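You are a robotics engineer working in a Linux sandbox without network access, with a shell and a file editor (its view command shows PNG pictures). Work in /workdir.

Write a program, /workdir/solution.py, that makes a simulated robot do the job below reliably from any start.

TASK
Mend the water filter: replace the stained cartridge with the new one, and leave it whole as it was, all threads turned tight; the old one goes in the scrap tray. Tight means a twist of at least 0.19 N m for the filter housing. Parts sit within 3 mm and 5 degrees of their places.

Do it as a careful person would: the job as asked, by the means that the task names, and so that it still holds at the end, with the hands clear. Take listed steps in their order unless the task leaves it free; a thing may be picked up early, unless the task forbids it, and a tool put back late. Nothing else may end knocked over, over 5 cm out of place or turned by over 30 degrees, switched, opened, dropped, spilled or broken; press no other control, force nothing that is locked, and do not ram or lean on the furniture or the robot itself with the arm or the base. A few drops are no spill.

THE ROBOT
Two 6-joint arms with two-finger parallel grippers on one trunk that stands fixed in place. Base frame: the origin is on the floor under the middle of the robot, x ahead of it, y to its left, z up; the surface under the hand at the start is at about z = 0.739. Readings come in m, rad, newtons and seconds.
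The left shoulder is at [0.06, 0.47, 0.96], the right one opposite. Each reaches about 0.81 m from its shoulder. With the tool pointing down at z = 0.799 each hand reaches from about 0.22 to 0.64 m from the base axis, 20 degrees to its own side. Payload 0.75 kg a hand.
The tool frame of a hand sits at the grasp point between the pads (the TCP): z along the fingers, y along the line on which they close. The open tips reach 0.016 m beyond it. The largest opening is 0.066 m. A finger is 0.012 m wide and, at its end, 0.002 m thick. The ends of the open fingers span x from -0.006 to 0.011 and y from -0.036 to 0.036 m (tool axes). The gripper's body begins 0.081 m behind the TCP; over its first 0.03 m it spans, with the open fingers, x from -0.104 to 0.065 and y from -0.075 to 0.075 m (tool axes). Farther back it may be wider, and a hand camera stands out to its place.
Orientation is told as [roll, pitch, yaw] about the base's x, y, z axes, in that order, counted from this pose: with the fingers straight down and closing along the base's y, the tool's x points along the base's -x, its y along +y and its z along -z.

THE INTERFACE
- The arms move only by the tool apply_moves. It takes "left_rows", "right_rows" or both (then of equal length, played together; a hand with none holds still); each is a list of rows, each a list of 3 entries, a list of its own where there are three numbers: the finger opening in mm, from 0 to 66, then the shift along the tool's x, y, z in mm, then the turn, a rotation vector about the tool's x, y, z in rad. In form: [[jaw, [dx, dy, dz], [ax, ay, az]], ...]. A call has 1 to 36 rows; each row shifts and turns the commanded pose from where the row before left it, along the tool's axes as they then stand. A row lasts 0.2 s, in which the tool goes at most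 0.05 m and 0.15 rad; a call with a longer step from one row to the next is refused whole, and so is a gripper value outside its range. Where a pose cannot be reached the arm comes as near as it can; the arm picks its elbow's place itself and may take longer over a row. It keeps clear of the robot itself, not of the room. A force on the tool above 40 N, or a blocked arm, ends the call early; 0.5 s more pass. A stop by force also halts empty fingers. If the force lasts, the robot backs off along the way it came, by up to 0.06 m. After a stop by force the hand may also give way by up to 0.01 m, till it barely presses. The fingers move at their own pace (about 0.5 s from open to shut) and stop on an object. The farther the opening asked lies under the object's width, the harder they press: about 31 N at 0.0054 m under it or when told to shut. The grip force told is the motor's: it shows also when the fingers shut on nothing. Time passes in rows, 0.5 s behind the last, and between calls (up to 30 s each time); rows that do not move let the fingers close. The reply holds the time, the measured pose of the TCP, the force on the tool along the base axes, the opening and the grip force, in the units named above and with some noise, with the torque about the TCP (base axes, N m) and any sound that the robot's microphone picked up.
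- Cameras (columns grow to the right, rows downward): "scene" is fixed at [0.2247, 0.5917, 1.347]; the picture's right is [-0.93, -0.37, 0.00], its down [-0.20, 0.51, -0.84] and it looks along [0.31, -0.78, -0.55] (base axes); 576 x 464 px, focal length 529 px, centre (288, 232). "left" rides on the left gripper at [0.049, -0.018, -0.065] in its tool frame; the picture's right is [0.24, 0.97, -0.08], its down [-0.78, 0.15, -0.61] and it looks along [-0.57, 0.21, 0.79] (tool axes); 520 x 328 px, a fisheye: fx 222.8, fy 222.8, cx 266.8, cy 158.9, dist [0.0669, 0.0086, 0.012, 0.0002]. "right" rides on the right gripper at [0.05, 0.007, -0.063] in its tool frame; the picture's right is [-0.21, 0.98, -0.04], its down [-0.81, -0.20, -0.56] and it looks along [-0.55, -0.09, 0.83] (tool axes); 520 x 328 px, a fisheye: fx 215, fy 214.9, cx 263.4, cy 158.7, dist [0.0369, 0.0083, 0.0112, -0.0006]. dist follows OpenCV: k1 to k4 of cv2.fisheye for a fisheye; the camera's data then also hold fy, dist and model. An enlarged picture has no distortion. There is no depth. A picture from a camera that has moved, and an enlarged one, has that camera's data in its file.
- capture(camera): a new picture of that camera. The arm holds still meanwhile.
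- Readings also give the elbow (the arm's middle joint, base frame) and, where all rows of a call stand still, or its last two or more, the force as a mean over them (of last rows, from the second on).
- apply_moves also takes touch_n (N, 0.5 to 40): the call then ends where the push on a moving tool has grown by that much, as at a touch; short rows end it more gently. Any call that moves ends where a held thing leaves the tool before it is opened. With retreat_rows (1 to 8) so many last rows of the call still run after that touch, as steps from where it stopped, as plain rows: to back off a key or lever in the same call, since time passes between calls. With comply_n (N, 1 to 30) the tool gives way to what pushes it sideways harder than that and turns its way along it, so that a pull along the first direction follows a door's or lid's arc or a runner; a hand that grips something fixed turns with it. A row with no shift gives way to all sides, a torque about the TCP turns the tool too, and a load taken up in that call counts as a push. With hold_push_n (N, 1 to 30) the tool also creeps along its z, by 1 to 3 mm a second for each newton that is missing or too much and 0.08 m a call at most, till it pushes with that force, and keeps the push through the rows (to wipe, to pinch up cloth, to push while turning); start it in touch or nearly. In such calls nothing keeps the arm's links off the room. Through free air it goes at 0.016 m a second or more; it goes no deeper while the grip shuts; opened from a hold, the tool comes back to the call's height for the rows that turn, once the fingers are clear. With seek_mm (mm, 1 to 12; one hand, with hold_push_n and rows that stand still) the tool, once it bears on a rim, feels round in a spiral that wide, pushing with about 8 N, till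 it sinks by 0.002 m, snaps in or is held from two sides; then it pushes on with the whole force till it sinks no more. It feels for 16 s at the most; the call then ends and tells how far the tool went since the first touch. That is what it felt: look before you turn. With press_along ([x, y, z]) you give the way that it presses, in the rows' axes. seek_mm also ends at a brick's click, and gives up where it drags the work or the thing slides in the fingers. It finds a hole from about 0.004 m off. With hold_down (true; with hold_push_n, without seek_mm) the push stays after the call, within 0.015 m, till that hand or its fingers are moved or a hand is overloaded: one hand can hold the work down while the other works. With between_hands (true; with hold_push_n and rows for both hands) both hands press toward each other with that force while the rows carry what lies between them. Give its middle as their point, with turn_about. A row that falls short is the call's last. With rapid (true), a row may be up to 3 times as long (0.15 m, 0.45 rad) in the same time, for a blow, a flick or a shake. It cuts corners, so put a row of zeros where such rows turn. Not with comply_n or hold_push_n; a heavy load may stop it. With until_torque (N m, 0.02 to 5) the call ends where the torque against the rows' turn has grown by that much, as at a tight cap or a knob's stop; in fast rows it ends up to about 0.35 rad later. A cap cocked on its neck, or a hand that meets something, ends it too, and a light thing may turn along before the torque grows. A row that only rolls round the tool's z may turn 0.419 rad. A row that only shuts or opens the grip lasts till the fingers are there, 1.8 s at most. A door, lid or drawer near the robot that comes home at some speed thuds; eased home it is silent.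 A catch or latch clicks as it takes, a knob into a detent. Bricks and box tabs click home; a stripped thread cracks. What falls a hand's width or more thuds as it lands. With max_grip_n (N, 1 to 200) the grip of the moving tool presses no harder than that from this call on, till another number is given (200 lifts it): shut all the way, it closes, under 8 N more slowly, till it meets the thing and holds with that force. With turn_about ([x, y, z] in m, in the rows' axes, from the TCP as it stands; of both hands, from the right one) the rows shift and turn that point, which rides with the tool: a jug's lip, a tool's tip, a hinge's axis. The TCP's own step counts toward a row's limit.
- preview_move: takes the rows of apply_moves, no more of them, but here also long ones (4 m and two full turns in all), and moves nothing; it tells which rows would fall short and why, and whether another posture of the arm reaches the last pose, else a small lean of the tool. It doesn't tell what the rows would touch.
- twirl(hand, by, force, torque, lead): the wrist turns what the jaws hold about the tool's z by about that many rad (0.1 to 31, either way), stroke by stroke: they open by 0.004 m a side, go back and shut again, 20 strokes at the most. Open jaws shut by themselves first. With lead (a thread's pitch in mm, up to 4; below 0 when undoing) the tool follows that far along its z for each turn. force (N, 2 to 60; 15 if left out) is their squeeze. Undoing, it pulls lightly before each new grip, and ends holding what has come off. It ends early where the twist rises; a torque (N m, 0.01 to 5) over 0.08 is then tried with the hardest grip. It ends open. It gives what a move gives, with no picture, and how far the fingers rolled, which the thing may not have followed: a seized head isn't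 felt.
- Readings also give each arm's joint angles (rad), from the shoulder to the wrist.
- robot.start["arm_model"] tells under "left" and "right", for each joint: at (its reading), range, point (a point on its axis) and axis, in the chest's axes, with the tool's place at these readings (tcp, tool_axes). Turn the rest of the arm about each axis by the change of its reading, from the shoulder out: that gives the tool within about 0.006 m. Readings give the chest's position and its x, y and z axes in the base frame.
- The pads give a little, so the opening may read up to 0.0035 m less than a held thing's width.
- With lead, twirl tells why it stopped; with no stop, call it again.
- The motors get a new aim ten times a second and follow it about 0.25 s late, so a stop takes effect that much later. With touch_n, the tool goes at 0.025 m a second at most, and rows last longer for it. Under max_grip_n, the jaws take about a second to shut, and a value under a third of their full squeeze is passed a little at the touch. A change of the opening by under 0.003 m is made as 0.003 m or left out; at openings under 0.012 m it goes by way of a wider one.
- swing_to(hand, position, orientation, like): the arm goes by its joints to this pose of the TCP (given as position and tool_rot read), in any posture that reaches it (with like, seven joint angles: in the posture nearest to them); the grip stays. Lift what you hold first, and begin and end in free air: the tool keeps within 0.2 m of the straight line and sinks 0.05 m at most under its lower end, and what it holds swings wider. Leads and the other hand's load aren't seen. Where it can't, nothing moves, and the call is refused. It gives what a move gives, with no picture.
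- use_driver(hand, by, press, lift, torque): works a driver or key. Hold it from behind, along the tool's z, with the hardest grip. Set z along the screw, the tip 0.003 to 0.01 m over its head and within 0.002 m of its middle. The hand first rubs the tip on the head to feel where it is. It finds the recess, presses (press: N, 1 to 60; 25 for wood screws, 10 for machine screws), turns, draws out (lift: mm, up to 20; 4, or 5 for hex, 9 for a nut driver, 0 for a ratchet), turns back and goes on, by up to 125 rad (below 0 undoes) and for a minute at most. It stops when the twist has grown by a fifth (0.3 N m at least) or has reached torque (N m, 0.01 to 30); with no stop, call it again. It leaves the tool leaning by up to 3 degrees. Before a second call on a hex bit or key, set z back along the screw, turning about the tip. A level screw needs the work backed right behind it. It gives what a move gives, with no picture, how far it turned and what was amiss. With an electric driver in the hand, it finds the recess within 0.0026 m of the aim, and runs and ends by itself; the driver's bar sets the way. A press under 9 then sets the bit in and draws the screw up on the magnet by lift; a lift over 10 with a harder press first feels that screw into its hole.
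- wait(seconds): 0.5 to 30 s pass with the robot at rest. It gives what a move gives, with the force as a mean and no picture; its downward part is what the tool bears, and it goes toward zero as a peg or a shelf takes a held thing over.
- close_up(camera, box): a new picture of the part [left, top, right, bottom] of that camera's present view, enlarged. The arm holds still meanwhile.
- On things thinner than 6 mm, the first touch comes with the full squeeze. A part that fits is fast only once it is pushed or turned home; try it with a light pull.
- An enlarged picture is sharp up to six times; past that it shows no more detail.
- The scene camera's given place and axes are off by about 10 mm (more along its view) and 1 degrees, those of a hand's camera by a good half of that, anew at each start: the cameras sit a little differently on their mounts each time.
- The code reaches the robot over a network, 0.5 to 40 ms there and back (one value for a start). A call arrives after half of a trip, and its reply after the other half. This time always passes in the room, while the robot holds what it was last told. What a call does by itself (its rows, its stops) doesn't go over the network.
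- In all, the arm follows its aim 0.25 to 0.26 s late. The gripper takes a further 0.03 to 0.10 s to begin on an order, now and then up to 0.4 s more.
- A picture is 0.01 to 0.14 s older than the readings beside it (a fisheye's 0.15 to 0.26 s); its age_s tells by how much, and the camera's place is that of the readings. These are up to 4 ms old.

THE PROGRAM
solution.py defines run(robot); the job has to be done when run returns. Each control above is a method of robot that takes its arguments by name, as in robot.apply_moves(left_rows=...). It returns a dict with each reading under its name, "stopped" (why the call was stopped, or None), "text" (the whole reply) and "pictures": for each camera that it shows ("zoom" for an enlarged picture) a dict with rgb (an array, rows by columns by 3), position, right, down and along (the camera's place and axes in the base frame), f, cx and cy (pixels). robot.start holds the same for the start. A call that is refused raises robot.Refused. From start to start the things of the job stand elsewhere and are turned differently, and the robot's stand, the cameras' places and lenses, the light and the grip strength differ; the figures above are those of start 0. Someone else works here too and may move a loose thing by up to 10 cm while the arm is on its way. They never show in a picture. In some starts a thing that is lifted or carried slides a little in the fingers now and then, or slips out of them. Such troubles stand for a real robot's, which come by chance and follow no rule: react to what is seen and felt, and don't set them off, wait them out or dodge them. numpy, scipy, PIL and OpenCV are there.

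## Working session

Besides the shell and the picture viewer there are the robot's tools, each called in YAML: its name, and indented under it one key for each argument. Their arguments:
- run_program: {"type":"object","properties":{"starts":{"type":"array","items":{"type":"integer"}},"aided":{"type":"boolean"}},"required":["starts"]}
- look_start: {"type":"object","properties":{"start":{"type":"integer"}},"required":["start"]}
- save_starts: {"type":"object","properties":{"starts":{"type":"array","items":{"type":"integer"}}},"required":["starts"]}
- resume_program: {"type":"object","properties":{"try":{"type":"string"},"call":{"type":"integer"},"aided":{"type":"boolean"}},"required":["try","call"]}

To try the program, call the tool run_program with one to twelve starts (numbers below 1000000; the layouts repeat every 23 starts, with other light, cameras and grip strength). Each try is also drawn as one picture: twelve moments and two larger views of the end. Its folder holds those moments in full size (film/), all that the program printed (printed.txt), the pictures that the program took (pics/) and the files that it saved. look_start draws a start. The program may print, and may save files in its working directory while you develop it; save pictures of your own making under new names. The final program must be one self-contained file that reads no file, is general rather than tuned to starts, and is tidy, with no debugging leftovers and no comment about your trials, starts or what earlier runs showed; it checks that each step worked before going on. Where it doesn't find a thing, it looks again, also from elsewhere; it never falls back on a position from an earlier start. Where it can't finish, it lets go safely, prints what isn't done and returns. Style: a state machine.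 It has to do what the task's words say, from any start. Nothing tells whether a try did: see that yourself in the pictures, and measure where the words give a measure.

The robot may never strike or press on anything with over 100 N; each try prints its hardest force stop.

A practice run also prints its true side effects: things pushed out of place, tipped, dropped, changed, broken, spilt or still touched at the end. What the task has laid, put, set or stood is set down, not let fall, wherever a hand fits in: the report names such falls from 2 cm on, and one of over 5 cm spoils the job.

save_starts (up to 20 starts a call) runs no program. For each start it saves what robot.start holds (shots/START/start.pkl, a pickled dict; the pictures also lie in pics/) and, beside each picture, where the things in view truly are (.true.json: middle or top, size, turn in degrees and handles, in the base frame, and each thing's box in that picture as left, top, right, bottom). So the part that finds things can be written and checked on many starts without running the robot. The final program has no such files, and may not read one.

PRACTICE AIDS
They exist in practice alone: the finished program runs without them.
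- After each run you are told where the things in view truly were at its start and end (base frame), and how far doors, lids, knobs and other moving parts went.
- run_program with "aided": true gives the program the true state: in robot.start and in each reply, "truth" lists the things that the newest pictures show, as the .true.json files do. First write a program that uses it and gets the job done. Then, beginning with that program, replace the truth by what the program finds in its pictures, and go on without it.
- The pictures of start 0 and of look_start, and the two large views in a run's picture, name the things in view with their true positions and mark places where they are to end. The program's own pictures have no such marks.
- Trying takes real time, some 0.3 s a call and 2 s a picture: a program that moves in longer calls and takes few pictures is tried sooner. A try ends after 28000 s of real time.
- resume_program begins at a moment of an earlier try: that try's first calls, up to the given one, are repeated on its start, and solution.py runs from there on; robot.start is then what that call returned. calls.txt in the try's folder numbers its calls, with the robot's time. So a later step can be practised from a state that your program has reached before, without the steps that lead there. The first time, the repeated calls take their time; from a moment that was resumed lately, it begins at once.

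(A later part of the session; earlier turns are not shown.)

```bash
cd /workdir && sed -n 1,520p final.py
```

```text
import itertools
import operator
from collections import namedtuple

import cv2
import numpy as np
from scipy.ndimage import map_coordinates
from scipy.optimize import least_squares
from scipy.spatial.transform import Rotation

# ---------------------------------------------------------------- geometry
# Lengths are in mm and angles in rad. A pose is a 4 x 4 matrix.

DEG = np.pi / 180
UP = np.array([0.0, 0.0, 1.0])
FINGERS_DOWN = np.diag([-1.0, 1.0, -1.0])
norm = np.linalg.norm
inv = np.linalg.inv
first = operator.itemgetter(0)


def rot(vector):
    return cv2.Rodrigues(np.asarray(vector, float))[0]


def rotvec(matrix):
    return Rotation.from_matrix(matrix).as_rotvec()


def pose(place=(0, 0, 0), axes=None):
    result = np.eye(4)
    result[:3, 3] = place
    if axes is not None:
        result[:3, :3] = axes
    return result


def carry(frame, points):
    return np.asarray(points, float) @ frame[:3, :3].T + frame[:3, 3]


def raised(frame, height):
    return pose(UP * height) @ frame


def unit(vector):
    return np.asarray(vector, float) / max(norm(vector), 1e-9)


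def angle_between(a, b):
    return np.arctan2(norm(np.cross(a, b)), np.dot(a, b))


def swing(a, b):
    """The shortest rotation that takes direction a to direction b."""
    return rot(unit(np.cross(a, b)) * angle_between(a, b))


def about(point, axes):
    """The rotation `axes` about `point`, as a pose."""
    return pose(point - axes @ point, axes)


def wrap(angle):
    return (angle + np.pi) % (2 * np.pi) - np.pi


def heading(angle):
    return np.array([np.cos(angle), np.sin(angle), 0.0])


def bearing(vector):
    return np.arctan2(vector[1], vector[0])


def pointing(yaw=0.0, lean=0.0):
    """Tool axes with the fingers down, then leaning out by `lean` towards `yaw`."""
    return rot(UP * yaw) @ rot([0, -lean, 0]) @ FINGERS_DOWN


def between(a, b, part):
    turn = rotvec(b[:3, :3] @ a[:3, :3].T)
    return pose(a[:3, 3] + part * (b[:3, 3] - a[:3, 3]), rot(part * turn) @ a[:3, :3])


# ------------------------------------------------------------------ shapes
# A shape is a list of convex pieces, front to back. The filter's parts share one
# size factor, which is measured. Round parts have their origin in the middle of their foot.


class Piece:
    """A convex piece of one colour; only the outline at its `crisp` corners is an edge."""

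    def __init__(self, colour, corners, crisp=None):
        self.colour = colour
        self.corners = np.asarray(corners, float)
        self.crisp = np.ones(len(corners), bool) if crisp is None else crisp(self.corners)


def lathe(*profile):
    angles = np.linspace(0, 2 * np.pi, 60, endpoint=False)
    return np.concatenate([np.c_[r * np.cos(angles), r * np.sin(angles), np.full(60, z)]
                           for r, z in profile])


def rounded_block(back, front, side, radius, *profile):
    centres = [(front - radius, side - radius), (back + radius, side - radius),
               (back + radius, radius - side), (front - radius, radius - side)]
    return np.array([(x, y, z) + (radius - inset) * heading((k + part) * np.pi / 2)
                     for inset, z in profile for k, (x, y) in enumerate(centres)
                     for part in np.linspace(0, 1, 6)])


def finger(opening, side, length=1.0):
    tip = np.array([[-2, 0, 16], [8, 0, 16], [8, 1.72, 16], [-2, 1.72, 16]])
    root = np.array([[-13.1, 3, -15], [14, 3, -15], [14, 15.55, -15], [-13.1, 15.55, -15]])
    return (np.r_[tip, tip + length * (root - tip)] + (0, opening / 2, 0)) * (1, side, 1)


def screen(*profile):
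    """A piece that only hides what lies behind it."""
    return Piece("dark", lathe(*profile), lambda c: np.zeros(len(c), bool))


def lifted(shape, height):
    return [Piece(piece.colour, piece.corners + UP * height, lambda _: piece.crisp) for piece in shape]


def corners_of(shape):
    return np.concatenate([piece.corners for piece in shape])


def sized(size):
    return np.diag([size, size, size, 1.0])


def rigid(frame):
    """A shape's pose without its size factor."""
    return pose(frame[:3, 3], frame[:3, :3] / norm(frame[:3, 0]))


def beside_block(points):
    """How far points, in the filter's own frame, lie outside its block as seen from above."""
    corners = corners_of(BLOCK)
    return np.maximum(corners.min(0) - points, points - corners.max(0))[..., :2].max(-1)


def tray_shape(length, width):
    return [Piece("red", rounded_block(-length / 2, length / 2, width / 2, 9.0, (8, 0), (0, TRAY_RIM)))]


DECK, NECK_TOP, SPIGOT_TOP, TAP_TOP = 33.0, 46.0, 50.0, 191.0
SKIRT_TOP, KNOB_TOP, TRAY_FLOOR, TRAY_RIM = 11.4, 22.5, 4.0, 35.0
TAP_LINE = ([(-100, 23, z) for z in range(40, 155, 12)]
            + [(-137 + 37 * np.cos(a), 23, 150 + 37 * np.sin(a)) for a in np.linspace(0, 4.0, 13)])

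BLOCK = [Piece("white", rounded_block(-128.8, 55.4, 58.0, 6.0,
                                      (3.7, 0), (0, 3.7), (0, DECK - 3.6), (3.6, DECK)))]
HOUSING_TOP = [Piece("blue", lathe((27.05, 130), (29, 128.1), (29, 118)), lambda c: c[:, 2] > 120)]
HOUSING_FOOT = [Piece("blue", lathe((29.4, 0), (29.9, 12), (29.9, 14), (29, 118)), lambda c: c[:, 2] < 13)]
CARTRIDGE_TOP = [Piece("navy", lathe((19.75, 106.8), (19.75, 98.8)), lambda c: c[:, 2] > 102)]
CARTRIDGE_FOOT = [Piece("blue", lathe((19.75, 0), (19.75, 8), (19, 98)), lambda c: c[:, 2] < 1)]
STAINED_PLEATS = [Piece("red", lathe((19, 8), (19, 98.8)))]
SKIRT = lathe((23.2, SKIRT_TOP), (23.8, SKIRT_TOP - 0.6), (23.8, 0))
CAP_TOP = [screen((7.5, SKIRT_TOP), (7.5, KNOB_TOP)), Piece("grey", SKIRT)]


# ------------------------------------------------------------------ vision

COLOURS = {"blue": (-0.6, -0.4, 1.0), "navy": (-0.7, -0.47, 1.0), "dark": (-0.3, -0.4, -0.3),
           "grey": (0.1, -1.2, 0.7), "drab": (0.8, -1.6, 0.75), "white": (0.9, -0.6, 0.4), "red": (1.0, -1.0, 0.0)}
FAR, NEAR = (10, 7, 5, 3, 2, 2), (6, 4, 3, 2, 2)


def within(polygon, pixels, margin):
    """Which pixels lie in the convex hull of `polygon`, widened by `margin`."""
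    hull = cv2.convexHull(polygon.astype(np.float32))[:, 0].astype(float)
    sides = np.roll(hull, -1, 0) - hull
    normals = sides[:, ::-1] * (1, -1) / (norm(sides, axis=1)[:, None] + 1e-9)
    return (pixels @ normals.T - (hull * normals).sum(1) < margin).all(1)


class Fit:
    """A fitted pose; for each piece, its visible outline points and the share of them on an edge."""

    def __init__(self, frame, shares, counts):
        self.pose, self.shares, self.counts = frame, np.array(shares), np.array(counts)

    def good(self, share=0.6, count=8):
        """Whether enough is in sight, and each piece that is in plain sight fits."""
        judged = self.counts >= count
        return bool(self.counts[judged].sum() >= 2 * count and self.shares[judged].min() >= share)

    def support(self):
        return self.shares @ self.counts


class View:
    """An undistorted picture, its camera's pose, and the things that hide parts of it."""

    def __init__(self, picture, camera=None):
        self.rgb = np.asarray(picture["rgb"], np.float32)
        self.focal = picture["f"]
        self.centre = np.array([picture["cx"], picture["cy"]]) - 0.5
        if camera is None:
            axes = np.array([picture["right"], picture["down"], picture["along"]]).T
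            camera = pose(1000 * np.array(picture["position"]), rot(rotvec(axes)))
        self.camera = camera
        self.covers = []
        self._layers = {}

    def layer(self, colour, blur=0.8):
        if (colour, blur) not in self._layers:
            mixed = self.rgb @ np.array(COLOURS[colour], np.float32)
            self._layers[colour, blur] = cv2.GaussianBlur(mixed, (0, 0), blur)
        return self._layers[colour, blur]

    def tint(self, colour):
        """A colour's layer, whatever the brightness."""
        return self.layer(colour) / (15 - 3 * self.layer("dark"))

    def pixels(self, points):
        local = (points - self.camera[:3, 3]) @ self.camera[:3, :3]
        return self.centre + self.focal * local[..., :2] / np.maximum(local[..., 2:], 5.0)

    def shows(self, pixels, covers=()):
        seen = ((pixels > 4) & (pixels < np.array(self.rgb.shape[1::-1]) - 5)).all(1)
        for polygon in itertools.chain(self.covers, covers):
            seen &= ~within(polygon, pixels, 4)
        return seen

    @staticmethod
    def sample(layer, pixels):
        return map_coordinates(layer, [pixels[..., 1], pixels[..., 0]], order=1, mode="nearest")

    def outline(self, shape, frame, covers=(), gap=4.0):
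        """For each piece, the visible points of its outline and their outward normals."""
        drawn = [self.pixels(carry(frame, piece.corners)) for piece in shape]
        result = []
        for rank, (piece, corners) in enumerate(zip(shape, drawn)):
            starts = cv2.convexHull(corners.astype(np.float32), returnPoints=False).ravel()
            ends = np.roll(starts, -1)
            sides = corners[ends] - corners[starts]
            lengths = norm(sides, axis=1) + 1e-9
            run = np.r_[0, np.cumsum(lengths)]
            step = np.clip(gap, run[-1] / 600, run[-1] / 48)
            along = np.arange(step / 2, run[-1], step)
            k = np.searchsorted(run, along) - 1
            part = ((along - run[k]) / lengths[k])[:, None]
            points = piece.corners[starts[k]] * (1 - part) + piece.corners[ends[k]] * part
            normals = sides[k, ::-1] * (1, -1) / lengths[k, None]
            in_front = [np.concatenate(drawn[:rank])] if rank else []
            keep = self.shows(self.pixels(carry(frame, points)), [*covers, *in_front])
            keep &= piece.crisp[starts[k]] | piece.crisp[ends[k]]
            result.append((points[keep], normals[keep]))
        return result

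    def edges(self, colour, pixels, normals, reach):
        """How far along each normal the colour ends, and whether it clearly does."""
        steps = np.arange(-reach - 2, reach + 2.01, 0.5)
        across = np.array([-1.5, 0, 1.5])[:, None] * (normals[:, ::-1] * (-1, 1))[:, None, None]
        probes = pixels[:, None, None] + steps[:, None, None] * normals[:, None, None] + across
        profile = self.sample(self.layer(colour), probes).mean(2)
        drop = profile[:, :-6] - profile[:, 6:]
        rows = np.arange(len(pixels))
        k = np.clip(drop.argmax(1), 1, drop.shape[1] - 2)
        before, peak, after = drop[rows, k - 1], drop[rows, k], drop[rows, k + 1]
        clear = (peak > 4) & (peak >= before) & (peak >= after)
        shift = 0.25 * (before - after) / np.minimum(before - 2 * peak + after, -1e-6)
        return np.where(clear, steps[k + 3] + shift, 0.0), clear

    def contrast(self, shape, frames, covers=()):
        """How well the outline meets edges at each of many poses near the first one."""
        frames = np.asarray(frames)
        total = np.zeros(len(frames))
        for piece, (points, normals) in zip(shape, self.outline(shape, frames[0], covers)):
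            moved = points @ frames[:, :3, :3].transpose(0, 2, 1) + frames[:, None, :3, 3]
            pixels, layer = self.pixels(moved), self.layer(piece.colour, 1.5)
            drop = self.sample(layer, pixels - 2.5 * normals) - self.sample(layer, pixels + 2.5 * normals)
            total += np.clip(drop, 0, 12).sum(1) / (len(points) + 8)
        return total

    def slide(self, shape, frame, reach, covers=()):
        """The pose, shifted across the line of sight by up to `reach`, that fits best."""
        sight = carry(frame, corners_of(shape).mean(0)) - self.camera[:3, 3]
        axes = swing(UP, unit(sight) * np.sign(sight[2]))
        count = min(int(reach / (2.5 * norm(sight) / self.focal)) + 1, 25)
        grid = np.linspace(-reach, reach, 2 * count + 1)
        frames = [frame] + [pose(axes @ (x, y, 0)) @ frame for x in grid for y in grid]
        return frames[self.contrast(shape, frames, covers).argmax()]

    def refine(self, shape, frame, covers=(), reaches=FAR, shift=20.0, tilt=4 * DEG):
        """Draws the outline onto the nearest edges; `shift` and `tilt` tell how far to trust `frame`."""
        pivot = carry(frame, corners_of(shape).mean(0))
        spread = np.r_[np.ones(3) * shift, np.ones(3) * tilt]

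        def moved(change):
            change = change * spread
            return pose(change[:3]) @ about(pivot, rot(change[3:])) @ frame

        def measure(change, reach):
            found = []
            for piece, (points, normals) in zip(shape, self.outline(shape, moved(change), covers)):
                pixels = self.pixels(carry(moved(change), points))
                found.append((points, normals, pixels, *self.edges(piece.colour, pixels, normals, reach)))
            return found

        change = np.zeros(6)
        for reach in reaches:
            points, normals, pixels, offsets, clear = map(np.concatenate, zip(*measure(change, reach)))
            for _ in range(3):
                misses = np.array([((self.pixels(carry(moved(change + nudge), points)) - pixels) * normals).sum(1)
                                   - offsets for nudge in np.r_[np.zeros((1, 6)), 1e-4 * np.eye(6)]])
                slopes = (misses[1:] - misses[0]) / 1e-4
                weights = clear / (1 + (5 * misses[0] / reach) ** 2) / (0.4 * reach) ** 2
                change = change - np.linalg.solve((slopes * weights) @ slopes.T + np.eye(6),
                                                  (slopes * weights) @ misses[0] + change)
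        hits = [clear & (abs(offsets) < 1.0) for *_, offsets, clear in measure(change, 3)]
        return Fit(moved(change), [hit.sum() / max(len(hit), 1) for hit in hits], [len(hit) for hit in hits])

    def plan(self, layer, height, area, step):
        """A layer as seen from straight above, had all of it the given height."""
        xs, ys = np.arange(area[0], area[1], step), np.arange(area[2], area[3], step)
        points = np.stack([*np.meshgrid(xs, ys, indexing="ij"), np.full((len(xs), len(ys)), height)], -1)
        pixels = self.pixels(points)
        seen = self.shows(pixels.reshape(-1, 2)).reshape(pixels.shape[:2])
        return self.sample(layer, pixels), seen, points

    def discs(self, colour, radius, height, area, most=5):
        """The likeliest middles of level discs of about this radius and height."""
        step = radius / 12
        level, seen, points = self.plan(self.layer(colour), height, area, step)
        slopes = np.array(np.gradient(cv2.GaussianBlur(level, (0, 0), 0.8)))
        slopes = slopes * seen / (norm(slopes, axis=0) + 3)
        offsets = np.mgrid[-18:19, -18:19]
        distance = norm(offsets, axis=0) + 1e-9
        radii = np.arange(10.0, 15.1, 0.5)
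        scores = []
        for r in radii:
            ring = np.exp(-(distance - r) ** 2)
            scores.append(-sum(cv2.filter2D(slope, -1, ring * offset / distance / ring.sum(),
                                            borderType=cv2.BORDER_CONSTANT)
                               for slope, offset in zip(slopes, offsets)))
        best, which = np.max(scores, 0), np.argmax(scores, 0)
        eye, found = self.camera[:3, 3], []
        while len(found) < most and best.max() > 0.2:
            at = np.unravel_index(best.argmax(), best.shape)
            found.append(eye + (points[at] - eye) * 12 / radii[which[at]])
            best[norm(points - points[at], axis=2) < 0.6 * radius] = 0
        return found


def fit_ends(view, top, foot, frame, lean=8 * DEG):
    """Fits both ends of a housing or cartridge whose top lies about as `frame` says."""
    frame = view.refine(top, frame, reaches=(8, 5, 3, 2), tilt=0.5 * DEG).pose
    middle = carry(frame, corners_of(top).mean(0))
    grid = np.linspace(-lean, lean, 31)
    frames = [frame] + [about(middle, rot(rigid(frame)[:3, :2] @ (x, y))) @ frame for x in grid for y in grid]
    lid = view.pixels(carry(frame, corners_of(top)))
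    return view.refine(top + foot, frames[view.contrast(foot, frames, [lid]).argmax()], reaches=NEAR)


def around(frame, reach):
    """The square area around a pose."""
    x, y = frame[:2, 3]
    return x - reach, x + reach, y - reach, y + reach


def best_of(fits, share=0.6, count=8):
    return max((fit for fit in fits if fit.good(share, count)), key=Fit.support, default=None)


def find_filter(view, shape, size, floor, area):
    """The best fit of the closed filter in the area, or None."""
    height = corners_of(HOUSING_TOP)[:, 2].max()
    for top in view.discs("blue", 29 * size, floor + (DECK + height) * size, area):
        housing = fit_ends(view, HOUSING_TOP, HOUSING_FOOT, pose(top - UP * height * size) @ sized(size))
        if housing.shares[0] < 0.6:
            continue
        frames = [housing.pose @ pose(-UP * DECK, rot(UP * yaw)) for yaw in np.arange(0, 360, 3) * DEG]
        covers = [view.pixels(carry(housing.pose, corners_of(HOUSING_TOP + HOUSING_FOOT)))]
        scores = [view.contrast(BLOCK, [frame], covers)[0] for frame in frames]
        fit = best_of([view.refine(shape, frames[k], reaches=reaches)
                       for k in np.argsort(scores)[-4:] for reaches in (FAR, NEAR)], count=15)
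        if fit:
            return fit
    return None


def find_moved(view, shape, frame, covers=()):
    """The best fit of something that was shoved over the table from `frame`, or None."""
    frames = [view.slide(shape, frame @ pose(axes=rot(UP * yaw)), 120.0, covers)
              for yaw in np.arange(-42, 43, 7) * DEG]
    return best_of([view.refine(shape, frame, covers) for frame in frames], count=20)


def lying_guesses(view, radius, length, band, height, area, step=3.0, most=5):
    """The likeliest poses of a lying round part with a blue band at each end, either way round."""
    level, seen, points = view.plan(view.tint("blue"), height, area, step)
    blue = np.clip(level / 0.16, 0, 1) * seen
    offsets = step * np.mgrid[-32:33, -32:33]
    yaws, scores = np.arange(0, 180, 6) * DEG, []
    for yaw in yaws:
        along, across = np.tensordot(rot(-UP * yaw)[:2, :2], offsets, 1)
        near = (abs(along) < length / 2 + 20) & (abs(across) < radius + 12)
        masks = [(abs(end * along - (length - band) / 2) < band / 2 + 2) & (abs(across) < radius) for end in (1, -1)]
        *inside, outside = (cv2.filter2D(blue, -1, mask / mask.sum(), borderType=cv2.BORDER_CONSTANT)
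                            for mask in masks + [near & ~np.any(masks, 0)])
        scores.append(np.min(inside, 0) - outside)
    scores, found = np.array(scores), []
    while len(found) < 2 * most and scores.max() > 0.08:
        k, *at = np.unravel_index(scores.argmax(), scores.shape)
        middle, axis = points[tuple(at)], heading(yaws[k])
        found += [pose(middle - way * length / 2, swing(UP, way)) for way in (axis, -axis)]
        alike = abs(np.sin(yaws - yaws[k])) < 0.5
        scores[alike[:, None, None] & (norm(points - middle, axis=2) < 25)] = 0
    return found


def housing_bands(view, frame):
    """How wide the blue bands at the foot and at the top of a lying housing look; the closed end's is wider."""
    facing = bearing(carry(inv(frame), view.camera[:3, 3]))
    flanks = np.array([28.5 * heading(facing + side * angle * DEG) for side in (1, -1) for angle in (40, 50, 60, 70)])
    depths, widths = np.arange(15, 30, 0.25), []
    for heights in (depths, corners_of(HOUSING_TOP)[:, 2].max() - depths):
        points = carry(frame, flanks[:, None] + np.outer(heights, UP))
        profile = view.sample(view.tint("blue"), view.pixels(points)).mean(0)
        widths.append(depths[4 + (profile[:-8] - profile[8:]).argmax()])
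    return widths


def looks_grey(view, frame):
    """Whether the disc at `frame` has the cap's dull colour."""
    face = view.pixels(carry(frame, lathe(*[(r, SKIRT_TOP / 2) for r in (11, 16, 21)])))
    return np.percentile(abs(view.sample(view.tint("blue"), face) - 0.01), 80) < 0.07


def looks_hollow(view, frame):
    """Whether a dark wall runs inside the rim of the face at `frame`, as on the cap's open side."""
    rings = np.array([view.sample(view.layer("dark"), view.pixels(carry(frame, lathe((r, 0)))))
                      for r in (22.2, 21.6, 20, 19.5, 19, 18.5)])
    return np.percentile(1 - rings[2:].max(0) / rings[:2].mean(0), 65) > 0.17


def free_table(view, base, size, area, step=3.0):
    """The visible points of the area, and how far inside the bare table each lies (below 0: outside)."""
    layers = [view.plan(cv2.GaussianBlur(view.rgb[..., k], (0, 0), 1.0), base[2, 3], area, step) for k in range(3)]
    _, seen, points = layers[0]
    shade = cv2.GaussianBlur(np.log(np.dstack([layer[0] for layer in layers]) + 8), (0, 0), 0.8)
    tint = shade - shade.mean(2, keepdims=True)
    gap = beside_block(carry(inv(base), points) / size)
    beside = seen & (gap > 10) & (gap < 50)
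    steep = norm(np.gradient(shade, axis=(0, 1)), axis=0).max(2) > 0.03
    bare = seen & (gap > 0) & ~steep & (norm(tint - np.median(tint[beside], 0), axis=2) < 0.12)
    bare = cv2.medianBlur(bare.astype(np.uint8), 3)
    labels = cv2.connectedComponents(bare, connectivity=4)[1]
    table = labels == np.bincount(labels[beside], minlength=2)[1:].argmax() + 1
    inside, outside = (cv2.distanceTransform(np.pad(mask, 1).astype(np.uint8), cv2.DIST_L2, 5)[1:-1, 1:-1]
                       for mask in (table, seen & ~table))
    picked = seen[::4, ::4]
    return points[::4, ::4][picked], step * (inside - outside)[::4, ::4][picked]


def find_tray(view, floor, area, step=2.0):
    """The red tray's pose, length and width, and whether all of it is in sight; or None."""
    level, seen, points = view.plan(view.tint("red"), floor + TRAY_RIM, area, step)
    red = cv2.morphologyEx((seen & (level > 0.17)).astype(np.uint8), cv2.MORPH_CLOSE, np.ones((11, 11)))
    count, labels, stats, _ = cv2.connectedComponentsWithStats(red)
    if count < 2 or stats[1:, cv2.CC_STAT_AREA].max() * step ** 2 < 4000:
        return None
    tray = labels == stats[1:, cv2.CC_STAT_AREA].argmax() + 1
    (x, y), sides, angle = cv2.minAreaRect(points[tray][:, :2].astype(np.float32))
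    whole = seen[cv2.dilate(tray.astype(np.uint8), np.ones((5, 5))) > 0].all()
    yaw = (angle + 90 * (sides[1] > sides[0])) * DEG
    return pose((x, y, floor), rot(UP * yaw)), max(sides), min(sides), whole

# -------------------------------------------------------------------- arms

JOINTS = [0, 1, 3, 4, 5, 6]
PITCHING = np.array([0, 1, 1, 0, 1, 0])
OPEN, TIP, WRIST, REACH = 66.0, 16.0, 200.0, 595.0
TRUNK_FRONT, TRUNK_TOP = 200.0, 870.0
HAND_BOXES = np.array([[(-8, -36, -5), (12, 36, 16)], [(-20, -55, -45), (20, 55, -5)],
                       [(-30, -75, -81), (30, 75, -45)], [(30, -30, -81), (65, 30, -52)],
                       [(-45, -75, -220), (65, 75, -81)], [(-104, -35, -150), (-45, 35, -81)]], float)
DEAD_BAND = np.array([0.28, 1.5, 0.85, 0.33, 0.5, 0.2]) * DEG
WIDE_BOX, NEAR_BOX = [80, 20, 460, 220], [125, 0, 425, 230]
LONG_BOX, FINGER_BOX = [110, 0, 430, 290], [130, 30, 390, 290]
REST = {"left": pose((320, 260, 1070), pointing(-0.5, 0.2)), "right": pose((320, -250, 1070), pointing(0.5, 0.1))}


class Trouble(Exception):
    """A step did not work."""


class Link:
    """Passes calls on to the robot and keeps the newest readings."""

    def __init__(self, robot):
        self.robot = robot
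        self.readings = dict(robot.start)

    def call(self, name, **arguments):
        try:
            reply = getattr(self.robot, name)(**arguments)
        except self.robot.Refused as refusal:
            raise Trouble(f"{name} was refused: {refusal}") from refusal
        self.readings.update(reply)
        return reply


class Arm:
    """One arm.

    `slack` is how far its joints truly stand from their readings, `lead` how far their aims
    run ahead to take up friction, and `stand` where its own frame lies in the common one.
    """

    def __init__(self, link, side):
        self.link, self.side = link, side
```

```bash
cd /workdir && sed -n 520,1010p final.py
```

```text
        self.link, self.side = link, side
        model = link.readings["arm_model"][side]
        chest = pose(1000 * np.array(link.readings["chest position"]),
                     rot(rotvec(np.array(link.readings["chest axes"]).T)))
        self.home = chest @ pose(1000 * np.array(model["tcp"]), rot(rotvec(np.array(model["tool_axes"]).T)))
        axes = np.array([chest[:3, :3] @ unit(model["axis"][k]) for k in JOINTS])
        self.senses = np.r_[np.ones(5), np.sign(axes[5] @ self.home[:3, 2])]  # the roll counts about the tool's z
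        self.axes = self.senses[:, None] * axes
        self.pivots = carry(chest, 1000 * np.array(model["point"])[JOINTS])
        self.zero = self.senses * np.array(model["at"])[JOINTS]
        self.limits = np.sort(self.senses * np.array(model["range"])[JOINTS].T, 0)
        self.lens = link.readings["pictures"][side]
        self.stand = np.eye(4)
        self.slack = np.zeros(6)
        self.lead = np.zeros(6)
        self.mount = None
        self.jaw = OPEN

    @property
    def shoulder(self):
        return carry(self.stand, self.pivots[1])

    def read(self, name):
        return np.array(self.link.readings[f"{self.side}_{name}"], float)

    def opening(self):
        return 1000 * float(self.read("opening"))

    def forward(self, joints):
        """The tool's pose at these joint angles, and how it changes with each of them."""
        frame, pivots, axes = self.stand, [], []
        for pivot, axis, angle in zip(self.pivots, self.axes, joints - self.zero):
            pivots.append(carry(frame, pivot))
            axes.append(frame[:3, :3] @ axis)
            frame = frame @ about(pivot, rot(axis * angle))
        frame = frame @ self.home
        return frame, np.c_[np.cross(axes, frame[:3, 3] - pivots), 200 * np.array(axes)].T

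    def solve(self, goal, joints):
        """The joint angles near `joints` that bring the tool to `goal`, or next to it."""
        for _ in range(40):
            frame, slopes = self.forward(joints)
            miss = np.r_[goal[:3, 3] - frame[:3, 3], 200 * rotvec(goal[:3, :3] @ frame[:3, :3].T)]
            if norm(miss) < 0.01:
                break
            step = np.linalg.solve(slopes.T @ slopes + (10 + 300 * norm(miss)) * np.eye(6), slopes.T @ miss)
            joints = joints + step
            joints[2] = abs(joints[2])
        return joints

    def joints(self):
        axes = Rotation.from_euler("xyz", self.read("tool_rot")).as_matrix() @ FINGERS_DOWN
        return self.solve(self.stand @ pose(1000 * self.read("position"), axes),
                          self.senses * self.read("joint angles")[JOINTS])

    def pose(self):
        return self.forward(self.joints() + self.slack)[0]

    def upright(self, place, roll=0.0):
        """The tool at `place`, pointing down, with the wrist's roll reading about `roll`."""
        return pose(place, pointing(bearing(place - self.shoulder) - roll - self.slack[5]))

    def stretch(self, goal):
        return norm(carry(goal, -UP * WRIST) - self.shoulder)

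    def strain(self, goal):
        """A small cost for poses with the arm folded or stretched, or the wrist rolled far."""
        roll = wrap(bearing(-goal[:3, 1]) + np.pi / 2 - bearing(carry(goal, -UP * WRIST) - self.shoulder))
        return abs(self.stretch(goal) - 440) / 25 + abs(roll)

    def leaning(self, goal, pivot=None):
        """The goal, leaned out about `pivot` as far as it takes to come within reach."""
        pivot = goal[:3, 3] if pivot is None else pivot
        axis = unit(np.cross(pivot - self.shoulder, UP))
        leaned = (about(pivot, rot(axis * angle)) @ goal for angle in np.arange(0, 70, 0.25) * DEG)
        return next((frame for frame in leaned if self.stretch(frame) < REACH), goal)

    def eased(self, goal):
        """The goal, with the tool leaned out or turned downwards as far as it takes to get there."""
        down, joints = pose(goal[:3, 3], swing(goal[:3, 2], -UP) @ goal[:3, :3]), self.joints()
        for part in np.linspace(0, 1, 11):
            frame = self.leaning(between(goal, down, part))
            if self.is_easy(frame, joints):
                return frame
        return self.leaning(goal)

    def facing(self, target, distance, lean=0.0, aside=0.0):
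        """A pose from which the camera sees `target` clear of the fingers."""
        axes = pointing(bearing(target - self.shoulder) + aside, lean)
        eye = np.array([50.0, 0, -64]) if self.mount is None else self.mount[:3, 3] * (1, 0, 1)
        sight = rot([0, 22.5 * DEG, 0]) @ (UP * TIP - eye)
        return self.leaning(pose(target - axes @ (eye + sight * (distance - eye[2]) / sight[2]), axes), target)

    def posture(self, goal, joints):
        """The readings at the goal on the way from `joints`, and how far the tool rolls; or None."""
        axes = self.forward(joints + self.slack)[0][:3, :3]
        unrolled = pose(goal[:3, 3], swing(axes[:, 2], goal[:3, 2]) @ axes)
        end = self.solve(unrolled, joints + self.slack) - self.slack
        roll = wrap(end[5] + bearing((inv(unrolled) @ goal)[:3, 0])) - end[5]
        end[5] += roll
        short = norm(self.forward(end + self.slack)[0][:3, 3] - goal[:3, 3])
        return (end, roll) if short < 2 and (np.clip(end, *self.limits) == end).all() else None

    def is_easy(self, goal, joints):
        """Whether the tool gets to the goal with its wrist well bent and no joint near its end."""
        found = self.stretch(goal) < REACH and self.posture(goal, joints)
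        return bool(found) and found[0][4] > 0.35 and abs(found[0] - self.limits)[:, :5].min() > 0.1

    def reaches(self, goal):
        """Whether the hand gets to the goal from above with ease, and is clear of the trunk there."""
        if not all(self.is_easy(frame, self.joints()) for frame in (goal, raised(goal, 70))):
            return False
        hand = carry(goal, [point for box in HAND_BOXES for point in itertools.product(*np.linspace(*box, 5).T)])
        return not ((hand[:, 0] < TRUNK_FRONT) & (hand[:, 2] < TRUNK_TOP)).any()

    def route(self, goals, pace=25.0):
        """Joint readings along straight lines through the goals, a row apart."""
        route, here = [self.joints()], self.pose()
        for goal in goals:
            found = self.posture(goal, route[-1])
            if not found:
                raise Trouble(f"the {self.side} arm cannot reach its goal")
            roll = UP * found[1]
            turn = np.hypot(found[1], angle_between(here[:3, 2], goal[:3, 2]))
            count = int(max(norm(goal[:3, 3] - here[:3, 3]), 250 * turn) / pace) + 1
            for part in np.arange(1, count + 1) / count:
                frame = between(here, goal @ pose(axes=rot(-roll)), part) @ pose(axes=rot(part * roll))
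                route.append(self.solve(frame, route[-1] + self.slack) - self.slack)
            here = goal
        return route

    def follow(self, route, relax=False, **options):
        frames = [self.forward(route[0] + self.lead)[0]]
        for before, joints in zip(route, route[1:]):
            self.lead = np.clip(self.lead + 3 * (joints - before), -0.35 * DEAD_BAND, 0.35 * DEAD_BAND)
            frames.append(self.forward(joints + self.lead)[0])
        if relax:
            self.lead = self.lead * PITCHING
            frames.append(self.forward(route[-1] + self.lead)[0])
        steps = [inv(a) @ b for a, b in zip(frames, frames[1:])]
        return self.play([[self.jaw, step[:3, 3].tolist(), rotvec(step[:3, :3]).tolist()] for step in steps],
                         **options)

    def play(self, rows, **options):
        """Runs the rows. Tells whether a stop that was asked for ended them; any other is a trouble."""
        for start in range(0, len(rows), 36):
            reply = self.link.call("apply_moves", **{f"{self.side}_rows": rows[start:start + 36]}, **options)
            if reply["stopped"]:
                if {"until_torque", "touch_n"} & set(options) and "left the tool" not in reply["stopped"]:
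                    return True
                raise Trouble(f"the {self.side} arm was stopped: {reply['stopped']}")
        return False

    def move(self, *goals, pace=25.0, **options):
        return self.follow(self.route(goals, pace), **options)

    def draw_back(self, pace=6.0):
        goals = [self.leaning(self.pose() @ pose(-UP * back)) for back in (50, 42, 35, 28, 20)]
        self.move(*[goal for goal in goals if self.posture(goal, self.joints())][:1], pace=pace)

    def settle(self, goal):
        """Comes down to the goal with each joint running one way, so that its friction repeats."""
        route = self.route([self.leaning(raised(goal, 20))], 12.0)
        end = self.solve(goal, route[-1] + self.slack) - self.slack
        way = np.where(PITCHING, np.sign(end - route[-1]), 1)
        back = route[-1] - way * np.array([0.7, 1.2, 0.6, 1.2, 1.0, 1.2]) * DEG
        route = [joints + (back - route[-1]) * k / (len(route) - 1) for k, joints in enumerate(route)]
        route += [back + (end - back) * part for part in (0, 0.3, 0.55, 0.7, 0.8, 0.87, 0.93, 0.97, 1, 1)]
        self.follow(route, relax=True)

    def press(self, goals, force=5.0):
        """Steps down through the goals until something bears the hand. Tells how far over its aim, else None."""
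        aim, pushes = self.joints(), [self.read("force")[2]]
        for goal in goals:
            before, aim = aim, self.solve(goal, aim + self.slack) - self.slack
            self.follow([before, (before + aim) / 2, aim])
            lag = self.pose()[2, 3] - goal[2, 3]
            if self.read("force")[2] > np.median(pushes) + force or lag > 10:
                return lag
            pushes.append(self.read("force")[2])
        return None

    def roll(self, angle, pace=0.4, sink=0.0, **options):
        count = int(abs(angle) / pace) + 1
        return self.play([[self.jaw, [0, 0, sink / count], [0, 0, angle / count]]] * count, **options)

    def stay(self, count=1, **options):
        return self.play([[self.jaw, [0, 0, 0], [0, 0, 0]]] * count, **options)

    def set_jaw(self, opening, **options):
        self.jaw = float(np.clip(opening, 0, OPEN))
        return self.stay(2, **options)

    def box_on(self, target, radius):
        """The part of the camera's picture that shows a ball around `target`."""
        sight, lens = carry(inv(self.pose() @ self.mount), target), self.lens
        middle = (lens["cx"], lens["cy"]) + lens["f"] * angle_between(sight, UP) * unit(sight[:2])
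        half = np.clip(lens["f"] * radius / norm(sight), 45, 150)
        middle = np.clip(middle, half, np.array(np.shape(lens["rgb"])[1::-1]) - half)
        return np.r_[middle - half, middle + half].astype(int).tolist()

    def look(self, box=NEAR_BOX):
        self.link.call("wait", seconds=0.5)
        picture = self.link.call("close_up", camera=self.side, box=box)["pictures"]["zoom"]
        if self.mount is None:
            return View(picture)
        hand = self.pose()
        view = View(picture, hand @ self.mount)
        view.covers = [view.pixels(carry(hand, finger(self.opening(), side, 1.8))) for side in (1, -1)]
        return view

    def find_camera(self, goals):
        """Finds where the camera sits on the hand, from the open fingers' outline at one of these poses."""
        found = []
        for goal in goals if self.mount is None else []:
            self.move(goal)
            view = self.look(FINGER_BOX)
            view.camera = inv(self.forward(self.joints())[0]) @ view.camera
            shape = [Piece("dark", finger(self.opening(), side), lambda c: c[:, 2] > 0) for side in (1, -1)]
            sight = unit(UP * TIP - view.camera[:3, 3])
            for depth in range(-16, 17, 4):
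                start = view.slide(shape, pose(depth * sight), 12.0)
                fit = view.refine(shape, start, reaches=NEAR, shift=8.0, tilt=0.3 * DEG)
                if fit.good(0.55, 25):
                    found.append((fit.shares.mean(), inv(fit.pose) @ view.camera))
            if any(share > 0.93 for share, _ in found):
                break
        if found:
            self.mount = max(found, key=first)[1]
        if self.mount is None:
            raise Trouble(f"the {self.side} camera does not see its fingers")


# ------------------------------------------------------------- calibration

OFFSET_SPREAD = np.array([0.5, 1.0, 1.5, 3.0, 3.0, 4.0]) * DEG
PLAY_SPREAD = np.array([0.7, 0.2, 0.3, 0.4, 0.4, 1.0]) * DEG


def calibrate(arm, sightings, size, size_spread):
    """The filter's pose and size, and the arm's mean slack, that explain all sightings.

    A sighting holds the joint readings and the camera's pose in the filter's own
    unscaled frame. One that disagrees with the others is struck from the list.
    """
    def unpack(x):
        return pose(x[:3], rot(UP * x[3])), x[4], x[5:]

    def misses(x):
        frame, factor, offsets = unpack(x)
        result = [offsets / OFFSET_SPREAD, [(factor - size) / size_spread]]
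        for joints, camera in sightings:
            hand = frame @ pose(factor * camera[:3, 3], camera[:3, :3]) @ inv(arm.mount)
            expected, slopes = arm.forward(joints + offsets)
            miss = np.r_[hand[:3, 3] - expected[:3, 3], 200 * rotvec(hand[:3, :3] @ expected[:3, :3].T)]
            scatter = (slopes * PLAY_SPREAD ** 2) @ slopes.T + np.eye(6)
            result.append(np.linalg.solve(np.linalg.cholesky(scatter), miss))
        return np.concatenate(result)

    joints, camera = sightings[-1]
    guess = arm.forward(joints)[0] @ arm.mount @ sized(size) @ inv(camera)
    start = np.r_[guess[:3, 3], bearing(guess[:3, 0]), size, np.zeros(6)]
    solved = least_squares(misses, start, loss="soft_l1", f_scale=2.0, x_scale="jac")
    if abs(solved.fun).max() < 3.5:
        return unpack(solved.x)
    if len(sightings) < 3:
        raise Trouble("the views of the filter do not agree")
    del sightings[norm(solved.fun[7:].reshape(-1, 6), axis=1).argmax()]
    return calibrate(arm, sightings, size, size_spread)


# --------------------------------------------------------------- the bench

TABLE_AREA, ROLLING_AREA = (150, 720, -520, 380), (130, 830, -600, 480)
ON_FILTER, STANDING, FALLEN, IN_HAND = "on the filter", "standing on the table", "fallen over", "in the hand"
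IN_TRAY, LOST, GIVEN_UP = "in the tray", "out of sight", "not found or out of reach"
SEARCH_STEPS = [(0, 0), (-90, 0), (0, -130), (0, 130), (90, -70), (90, 70), (-150, -200), (-150, 200), (200, 0),
                (200, -200)]
SIDE_VIEWS = [(0.0, 0.0), (0.4, 1.2), (0.4, -1.2), (-0.3, 0.0), (0.45, 0.0)]


class Part:
    """A round part and where it is.

    `band` is the width of its blue ends. `grip` is counted from its foot; `seat`, and
    `entry` where it first meets its mate, from the table.
    """

    def __init__(self, name, top, foot, band, grip, seat, entry, squeeze):
        self.name, self.top, self.foot, self.band = name, top, foot, band
        self.grip, self.seat, self.entry, self.squeeze = grip, seat, entry, squeeze
        self.radius, _, self.height = top[-1].corners.max(0)
        self.body = lathe((self.radius, 0), (self.radius, self.height))
        self.place = ON_FILTER
        self.pose = self.in_hand = None

    def held_across(self):
        return self.in_hand[2, 2] > -0.95


class Bench:
    """What is known of the things on the bench, and how the hands keep clear of them."""

    def __init__(self, robot):
        self.link = Link(robot)
        self.right, self.left = Arm(self.link, "right"), Arm(self.link, "left")
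        self.old, self.new = (Part(name, CARTRIDGE_TOP, CARTRIDGE_FOOT, 8, 97, DECK, SPIGOT_TOP, 25)
                              for name in ("stained cartridge", "new cartridge"))
        self.cap = Part("centring cap", CAP_TOP, [], 0, 19, 131.8, 139.8, 22)
        self.housing = Part("housing", HOUSING_TOP, HOUSING_FOOT, 22, 120, DECK + 0.3, 145.0, 200)
        self.new.place = LOST
        self.parts = [self.old, self.new, self.cap, self.housing]
        self.holds = {self.right: None, self.left: None}
        self.size, self.floor = 1.03, 739.0
        self.base = self.tray = self.tray_shape = None
        self.ground, self.room, self.backdrop = np.zeros((0, 3)), np.zeros(0), np.zeros((0, 4))

    def scaled(self, frame):
        return frame @ sized(self.size)

    def level(self, height):
        """The filter's own frame, this high up its axis."""
        return self.base @ pose(UP * height * self.size)

    def along(self, part, share):
        """The point on the part's axis at this share of its height."""
        return carry(self.scaled(part.pose), UP * part.height * share)

    def offset(self, part):
        """Where the part's foot lies from its seat, in the filter's axes."""
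        return carry(inv(self.level(part.seat)), part.pose[:3, 3])

    def lies_in_tray(self, part):
        ends = carry(inv(self.tray), [self.along(part, 0), self.along(part, 1)])
        return (abs(ends) < corners_of(self.tray_shape).max(0) + UP * 10).all() and np.ptp(ends[:, 2]) < 22

    def filter_shape(self):
        fitted = [part for part in self.parts if part.place == ON_FILTER and part is not self.holds[self.right]]
        if not fitted:
            return [screen((26, DECK), (26, NECK_TOP))] + BLOCK
        return lifted(fitted[-1].top, fitted[-1].seat) + [screen((29, DECK))] + BLOCK

    def obstacles(self, but=None):
        """Balls (x, y, z, radius) that fill the filter and the parts on the table."""
        tower = corners_of(self.filter_shape())[:, 2].max()
        balls = [(self.base, (x, y, 16), 17) for x in np.linspace(-112, 39, 9) for y in np.linspace(-41, 41, 5)]
        balls += [(self.base, (0, 0, z), 32) for z in np.linspace(25, tower - 20, 7)]
        balls += [(self.base, point, 9) for point in TAP_LINE]
        for part in self.parts:
            if part.place in (STANDING, FALLEN) and part is not but:
                balls += [(part.pose, (0, 0, z), part.radius + 2) for z in np.linspace(10, part.height - 10, 7)]
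        return np.array([(*carry(self.scaled(frame), point), radius * self.size) for frame, point, radius in balls])

    def clutter(self, but=None):
        """The obstacles, the tray's rim, and what stands behind the filter."""
        length, width, height = corners_of(self.tray_shape).max(0)
        steps = np.linspace(-1, 1, 17)
        rim = [(*carry(self.tray, (length * x, width * y, height - 4)), 4)
               for x in steps for y in steps if max(abs(x), abs(y)) == 1]
        beyond = (abs(carry(inv(self.tray), self.backdrop[:, :3])[:, :2]) > (length + 20, width + 20)).any(1)
        return np.r_[self.obstacles(but), rim, self.backdrop[beyond]]

    def in_backdrop(self, point):
        tall = self.backdrop[self.backdrop[:, 2] > self.floor + 80]
        return (norm(tall[:, :2] - point[:2], axis=1) < 20).any()

    def gaps(self, hand, balls):
        """For each box of the open hand, its least gap to the balls or (but for the fingers) the table."""
        local = carry(inv(hand), np.concatenate([balls[:, :3] - UP * rise for rise in (0, 50, 100)]))[:, None]
        beyond = np.maximum(HAND_BOXES[:, 0] - local, local - HAND_BOXES[:, 1])
        gaps = norm(np.maximum(beyond, 0), axis=2) + np.minimum(beyond.max(2), 0) - np.tile(balls[:, 3:], (3, 1))
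        heights = (HAND_BOXES[2:] * hand[2, :3]).min(1).sum(1) + hand[2, 3] - self.floor
        return np.minimum(gaps.min(0), np.r_[np.inf, np.inf, heights])

    def free_spots(self, part):
        """Bare places within the right hand's reach, and how well each suits; the housing leaves one for the cap."""
        balls = self.obstacles(but=part)
        reach = norm(self.ground[:, :2] - self.right.shoulder[:2], axis=1)
        gaps = norm(self.ground[:, None, :2] - balls[:, :2], axis=2) - balls[:, 3]
        usable = (self.room > 36) & (gaps.min(1) > 36) & (reach > 240) & (reach < 540)
        if not usable.any():
            raise Trouble("no free place is seen on the table")
        spots, room = self.ground[usable], self.room[usable] - 45
        gap = gaps[usable][:, balls[:, 2] > self.floor + 60].min(1)
        for other in self.parts:
            if other.place == FALLEN:
                gap = np.minimum(gap, norm(spots - self.along(other, 0.5), axis=1) - 70)
        score = np.minimum(room, gap - 115)
        if part is self.housing and self.cap.place == ON_FILTER:
            left_for_cap = np.minimum(score, norm(spots[:, None] - spots, axis=2) - 145).max(1)
            score = np.minimum(np.minimum(room, gap - 75), left_for_cap) + 0.05 * room
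        return spots, score

    def travel(self, arm, goal):
        """Takes the hand to the goal, over whatever stands in the way."""
        here, part, balls = arm.pose(), self.holds[arm], self.obstacles()
        load = np.r_[[UP * TIP], carry(self.scaled(part.in_hand), part.body) if part else np.zeros((0, 3))]
        hang = max(-(load @ frame[2, :3]).min() for frame in (here, goal))
        path = np.linspace(here[:2, 3], goal[:2, 3], 20)
        gaps = norm(path[:, None] - balls[:, :2], axis=2).min(0) - balls[:, 3]
        tops = balls[:, 2] + balls[:, 3]
        wide = max(here[2, 2], goal[2, 2]) > -0.94 or (part and part.held_across())
        height = max(np.max(tops[gaps < (170 if wide else 70)] + 15, initial=self.floor + 50) + hang,
                     np.max(tops[gaps < 135] - 35, initial=self.floor))
        over = [arm.eased(raised(frame, height - frame[2, 3])) for frame in (here, goal) if frame[2, 3] < height]
        direct = norm(path[-1] - path[0]) < 25 and norm(rotvec(goal[:3, :3] @ here[:3, :3].T)) < 0.3
        arm.move(*([] if direct else over), goal)

    def rest(self, arm):
        if norm(arm.pose()[:3, 3] - REST[arm.side][:3, 3]) > 40:
            self.travel(arm, REST[arm.side])

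    def make_way(self, arm):
        """Rests the other arm."""
        self.rest(self.left if arm is self.right else self.right)


class Lookout(Bench):
    """The looks that keep the knowledge of the bench up to date."""

    def look(self, arm, box=NEAR_BOX):
        """A picture; what the hand holds is measured in it."""
        view, part = arm.look(box), self.holds[arm]
        if part:
            self.check_grip(arm)
            if not part.held_across():
                self.see_held(view, part)
            part.pose = arm.pose() @ part.in_hand
            view.covers.append(view.pixels(carry(self.scaled(part.pose), part.body)))
        return view

    def gripping(self, arm):
        return abs(arm.opening() - 2 * self.holds[arm].radius * self.size + 1) < 6 and arm.jaw == 0

    def check_grip(self, arm):
        if not self.gripping(arm):
            raise Trouble(f"the {self.holds[arm].name} is not in the {arm.side} hand")

    def see_held(self, view, part):
        frame = self.scaled(self.right.pose() @ part.in_hand)
        fit = view.refine(part.top + part.foot, frame, reaches=NEAR)
        if not fit.good():
            tops = [view.refine(part.top, view.slide(part.top, frame @ pose(-UP * slid), 8.0), tilt=8 * DEG)
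                    for slid in (0, 6, 12)]
            fit = max(tops, key=lambda top: top.shares[-1])
            if part.foot:
                fit = best_of([fit_ends(view, part.top, part.foot, fit.pose, 5 * DEG)], 0.5) or fit
        if not fit.good(0.5):
            raise Trouble(f"the {part.name} is not seen in the hand")
        part.in_hand = inv(self.right.pose()) @ rigid(fit.pose)

    def see_filter(self, view, shape=None):
        """Finds the filter near where it was. Tells whether it is there."""
        shape, frame = shape or self.filter_shape(), self.scaled(self.base)
        fits = [view.refine(shape, start, reaches=reaches, tilt=2 * DEG)
                for start in (frame, view.slide(shape, frame, 25.0)) for reaches in (FAR, NEAR)]
        fit = best_of([fit for fit in fits if angle_between(fit.pose[:3, 2], UP) < 6 * DEG], count=15)
        if fit:
            self.base = rigid(fit.pose)
        return fit is not None

    def see_top(self, view, part, frame, reach=15.0, expected=True):
        """Finds the part's top near where `frame` puts it. Tells whether it is there."""
        start = view.slide(part.top, self.scaled(frame), reach)
        fit = view.refine(part.top, start, reaches=NEAR, tilt=0.2 * DEG)
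        if not fit.good(0.85) and norm(frame[:2, 3] - self.base[:2, 3]) < 20:
            fit = view.refine(part.top, fit.pose, reaches=NEAR, tilt=6 * DEG)
            fit.pose = self.scaled(pose(carry(fit.pose, UP * part.grip) - UP * part.grip * self.size))
        distance = norm(carry(fit.pose, UP * part.height) - view.camera[:3, 3])
        share = 0.85 if not expected else 0.55 if part is self.cap else 0.75
        found = fit.good(share) and abs(fit.pose[2, 3] - frame[2, 3]) < 6 + 0.07 * distance
        if found:
            part.pose = rigid(fit.pose)
        return found

    def see_fitted(self, view, part):
        """Finds the filter and, on its own, the part that is uppermost on it."""
        tower = screen((30, DECK), (part.radius + 2, part.seat + part.height + 8))
        return self.see_filter(view, [tower] + BLOCK) and any(
            self.see_top(view, part, self.level(part.seat + high), 10.0, high < 5) for high in (2, 15))

    def see_standing(self, view, part):
        """Finds the part upright, where it was or anywhere else on the table or the filter's deck."""
        if part.place == STANDING:
            x, y, z = part.pose[:3, 3]
            if self.see_top(view, part, pose((x, y, z if z > self.floor + 20 else self.floor)), 20.0):
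                return True
        taken = [self.base] + [other.pose for other in self.parts if other.place == STANDING and other is not part]
        height, eye = part.height * self.size, view.camera[:3, 3]
        for step in (0, DECK):
            level = self.floor + step * self.size + height
```

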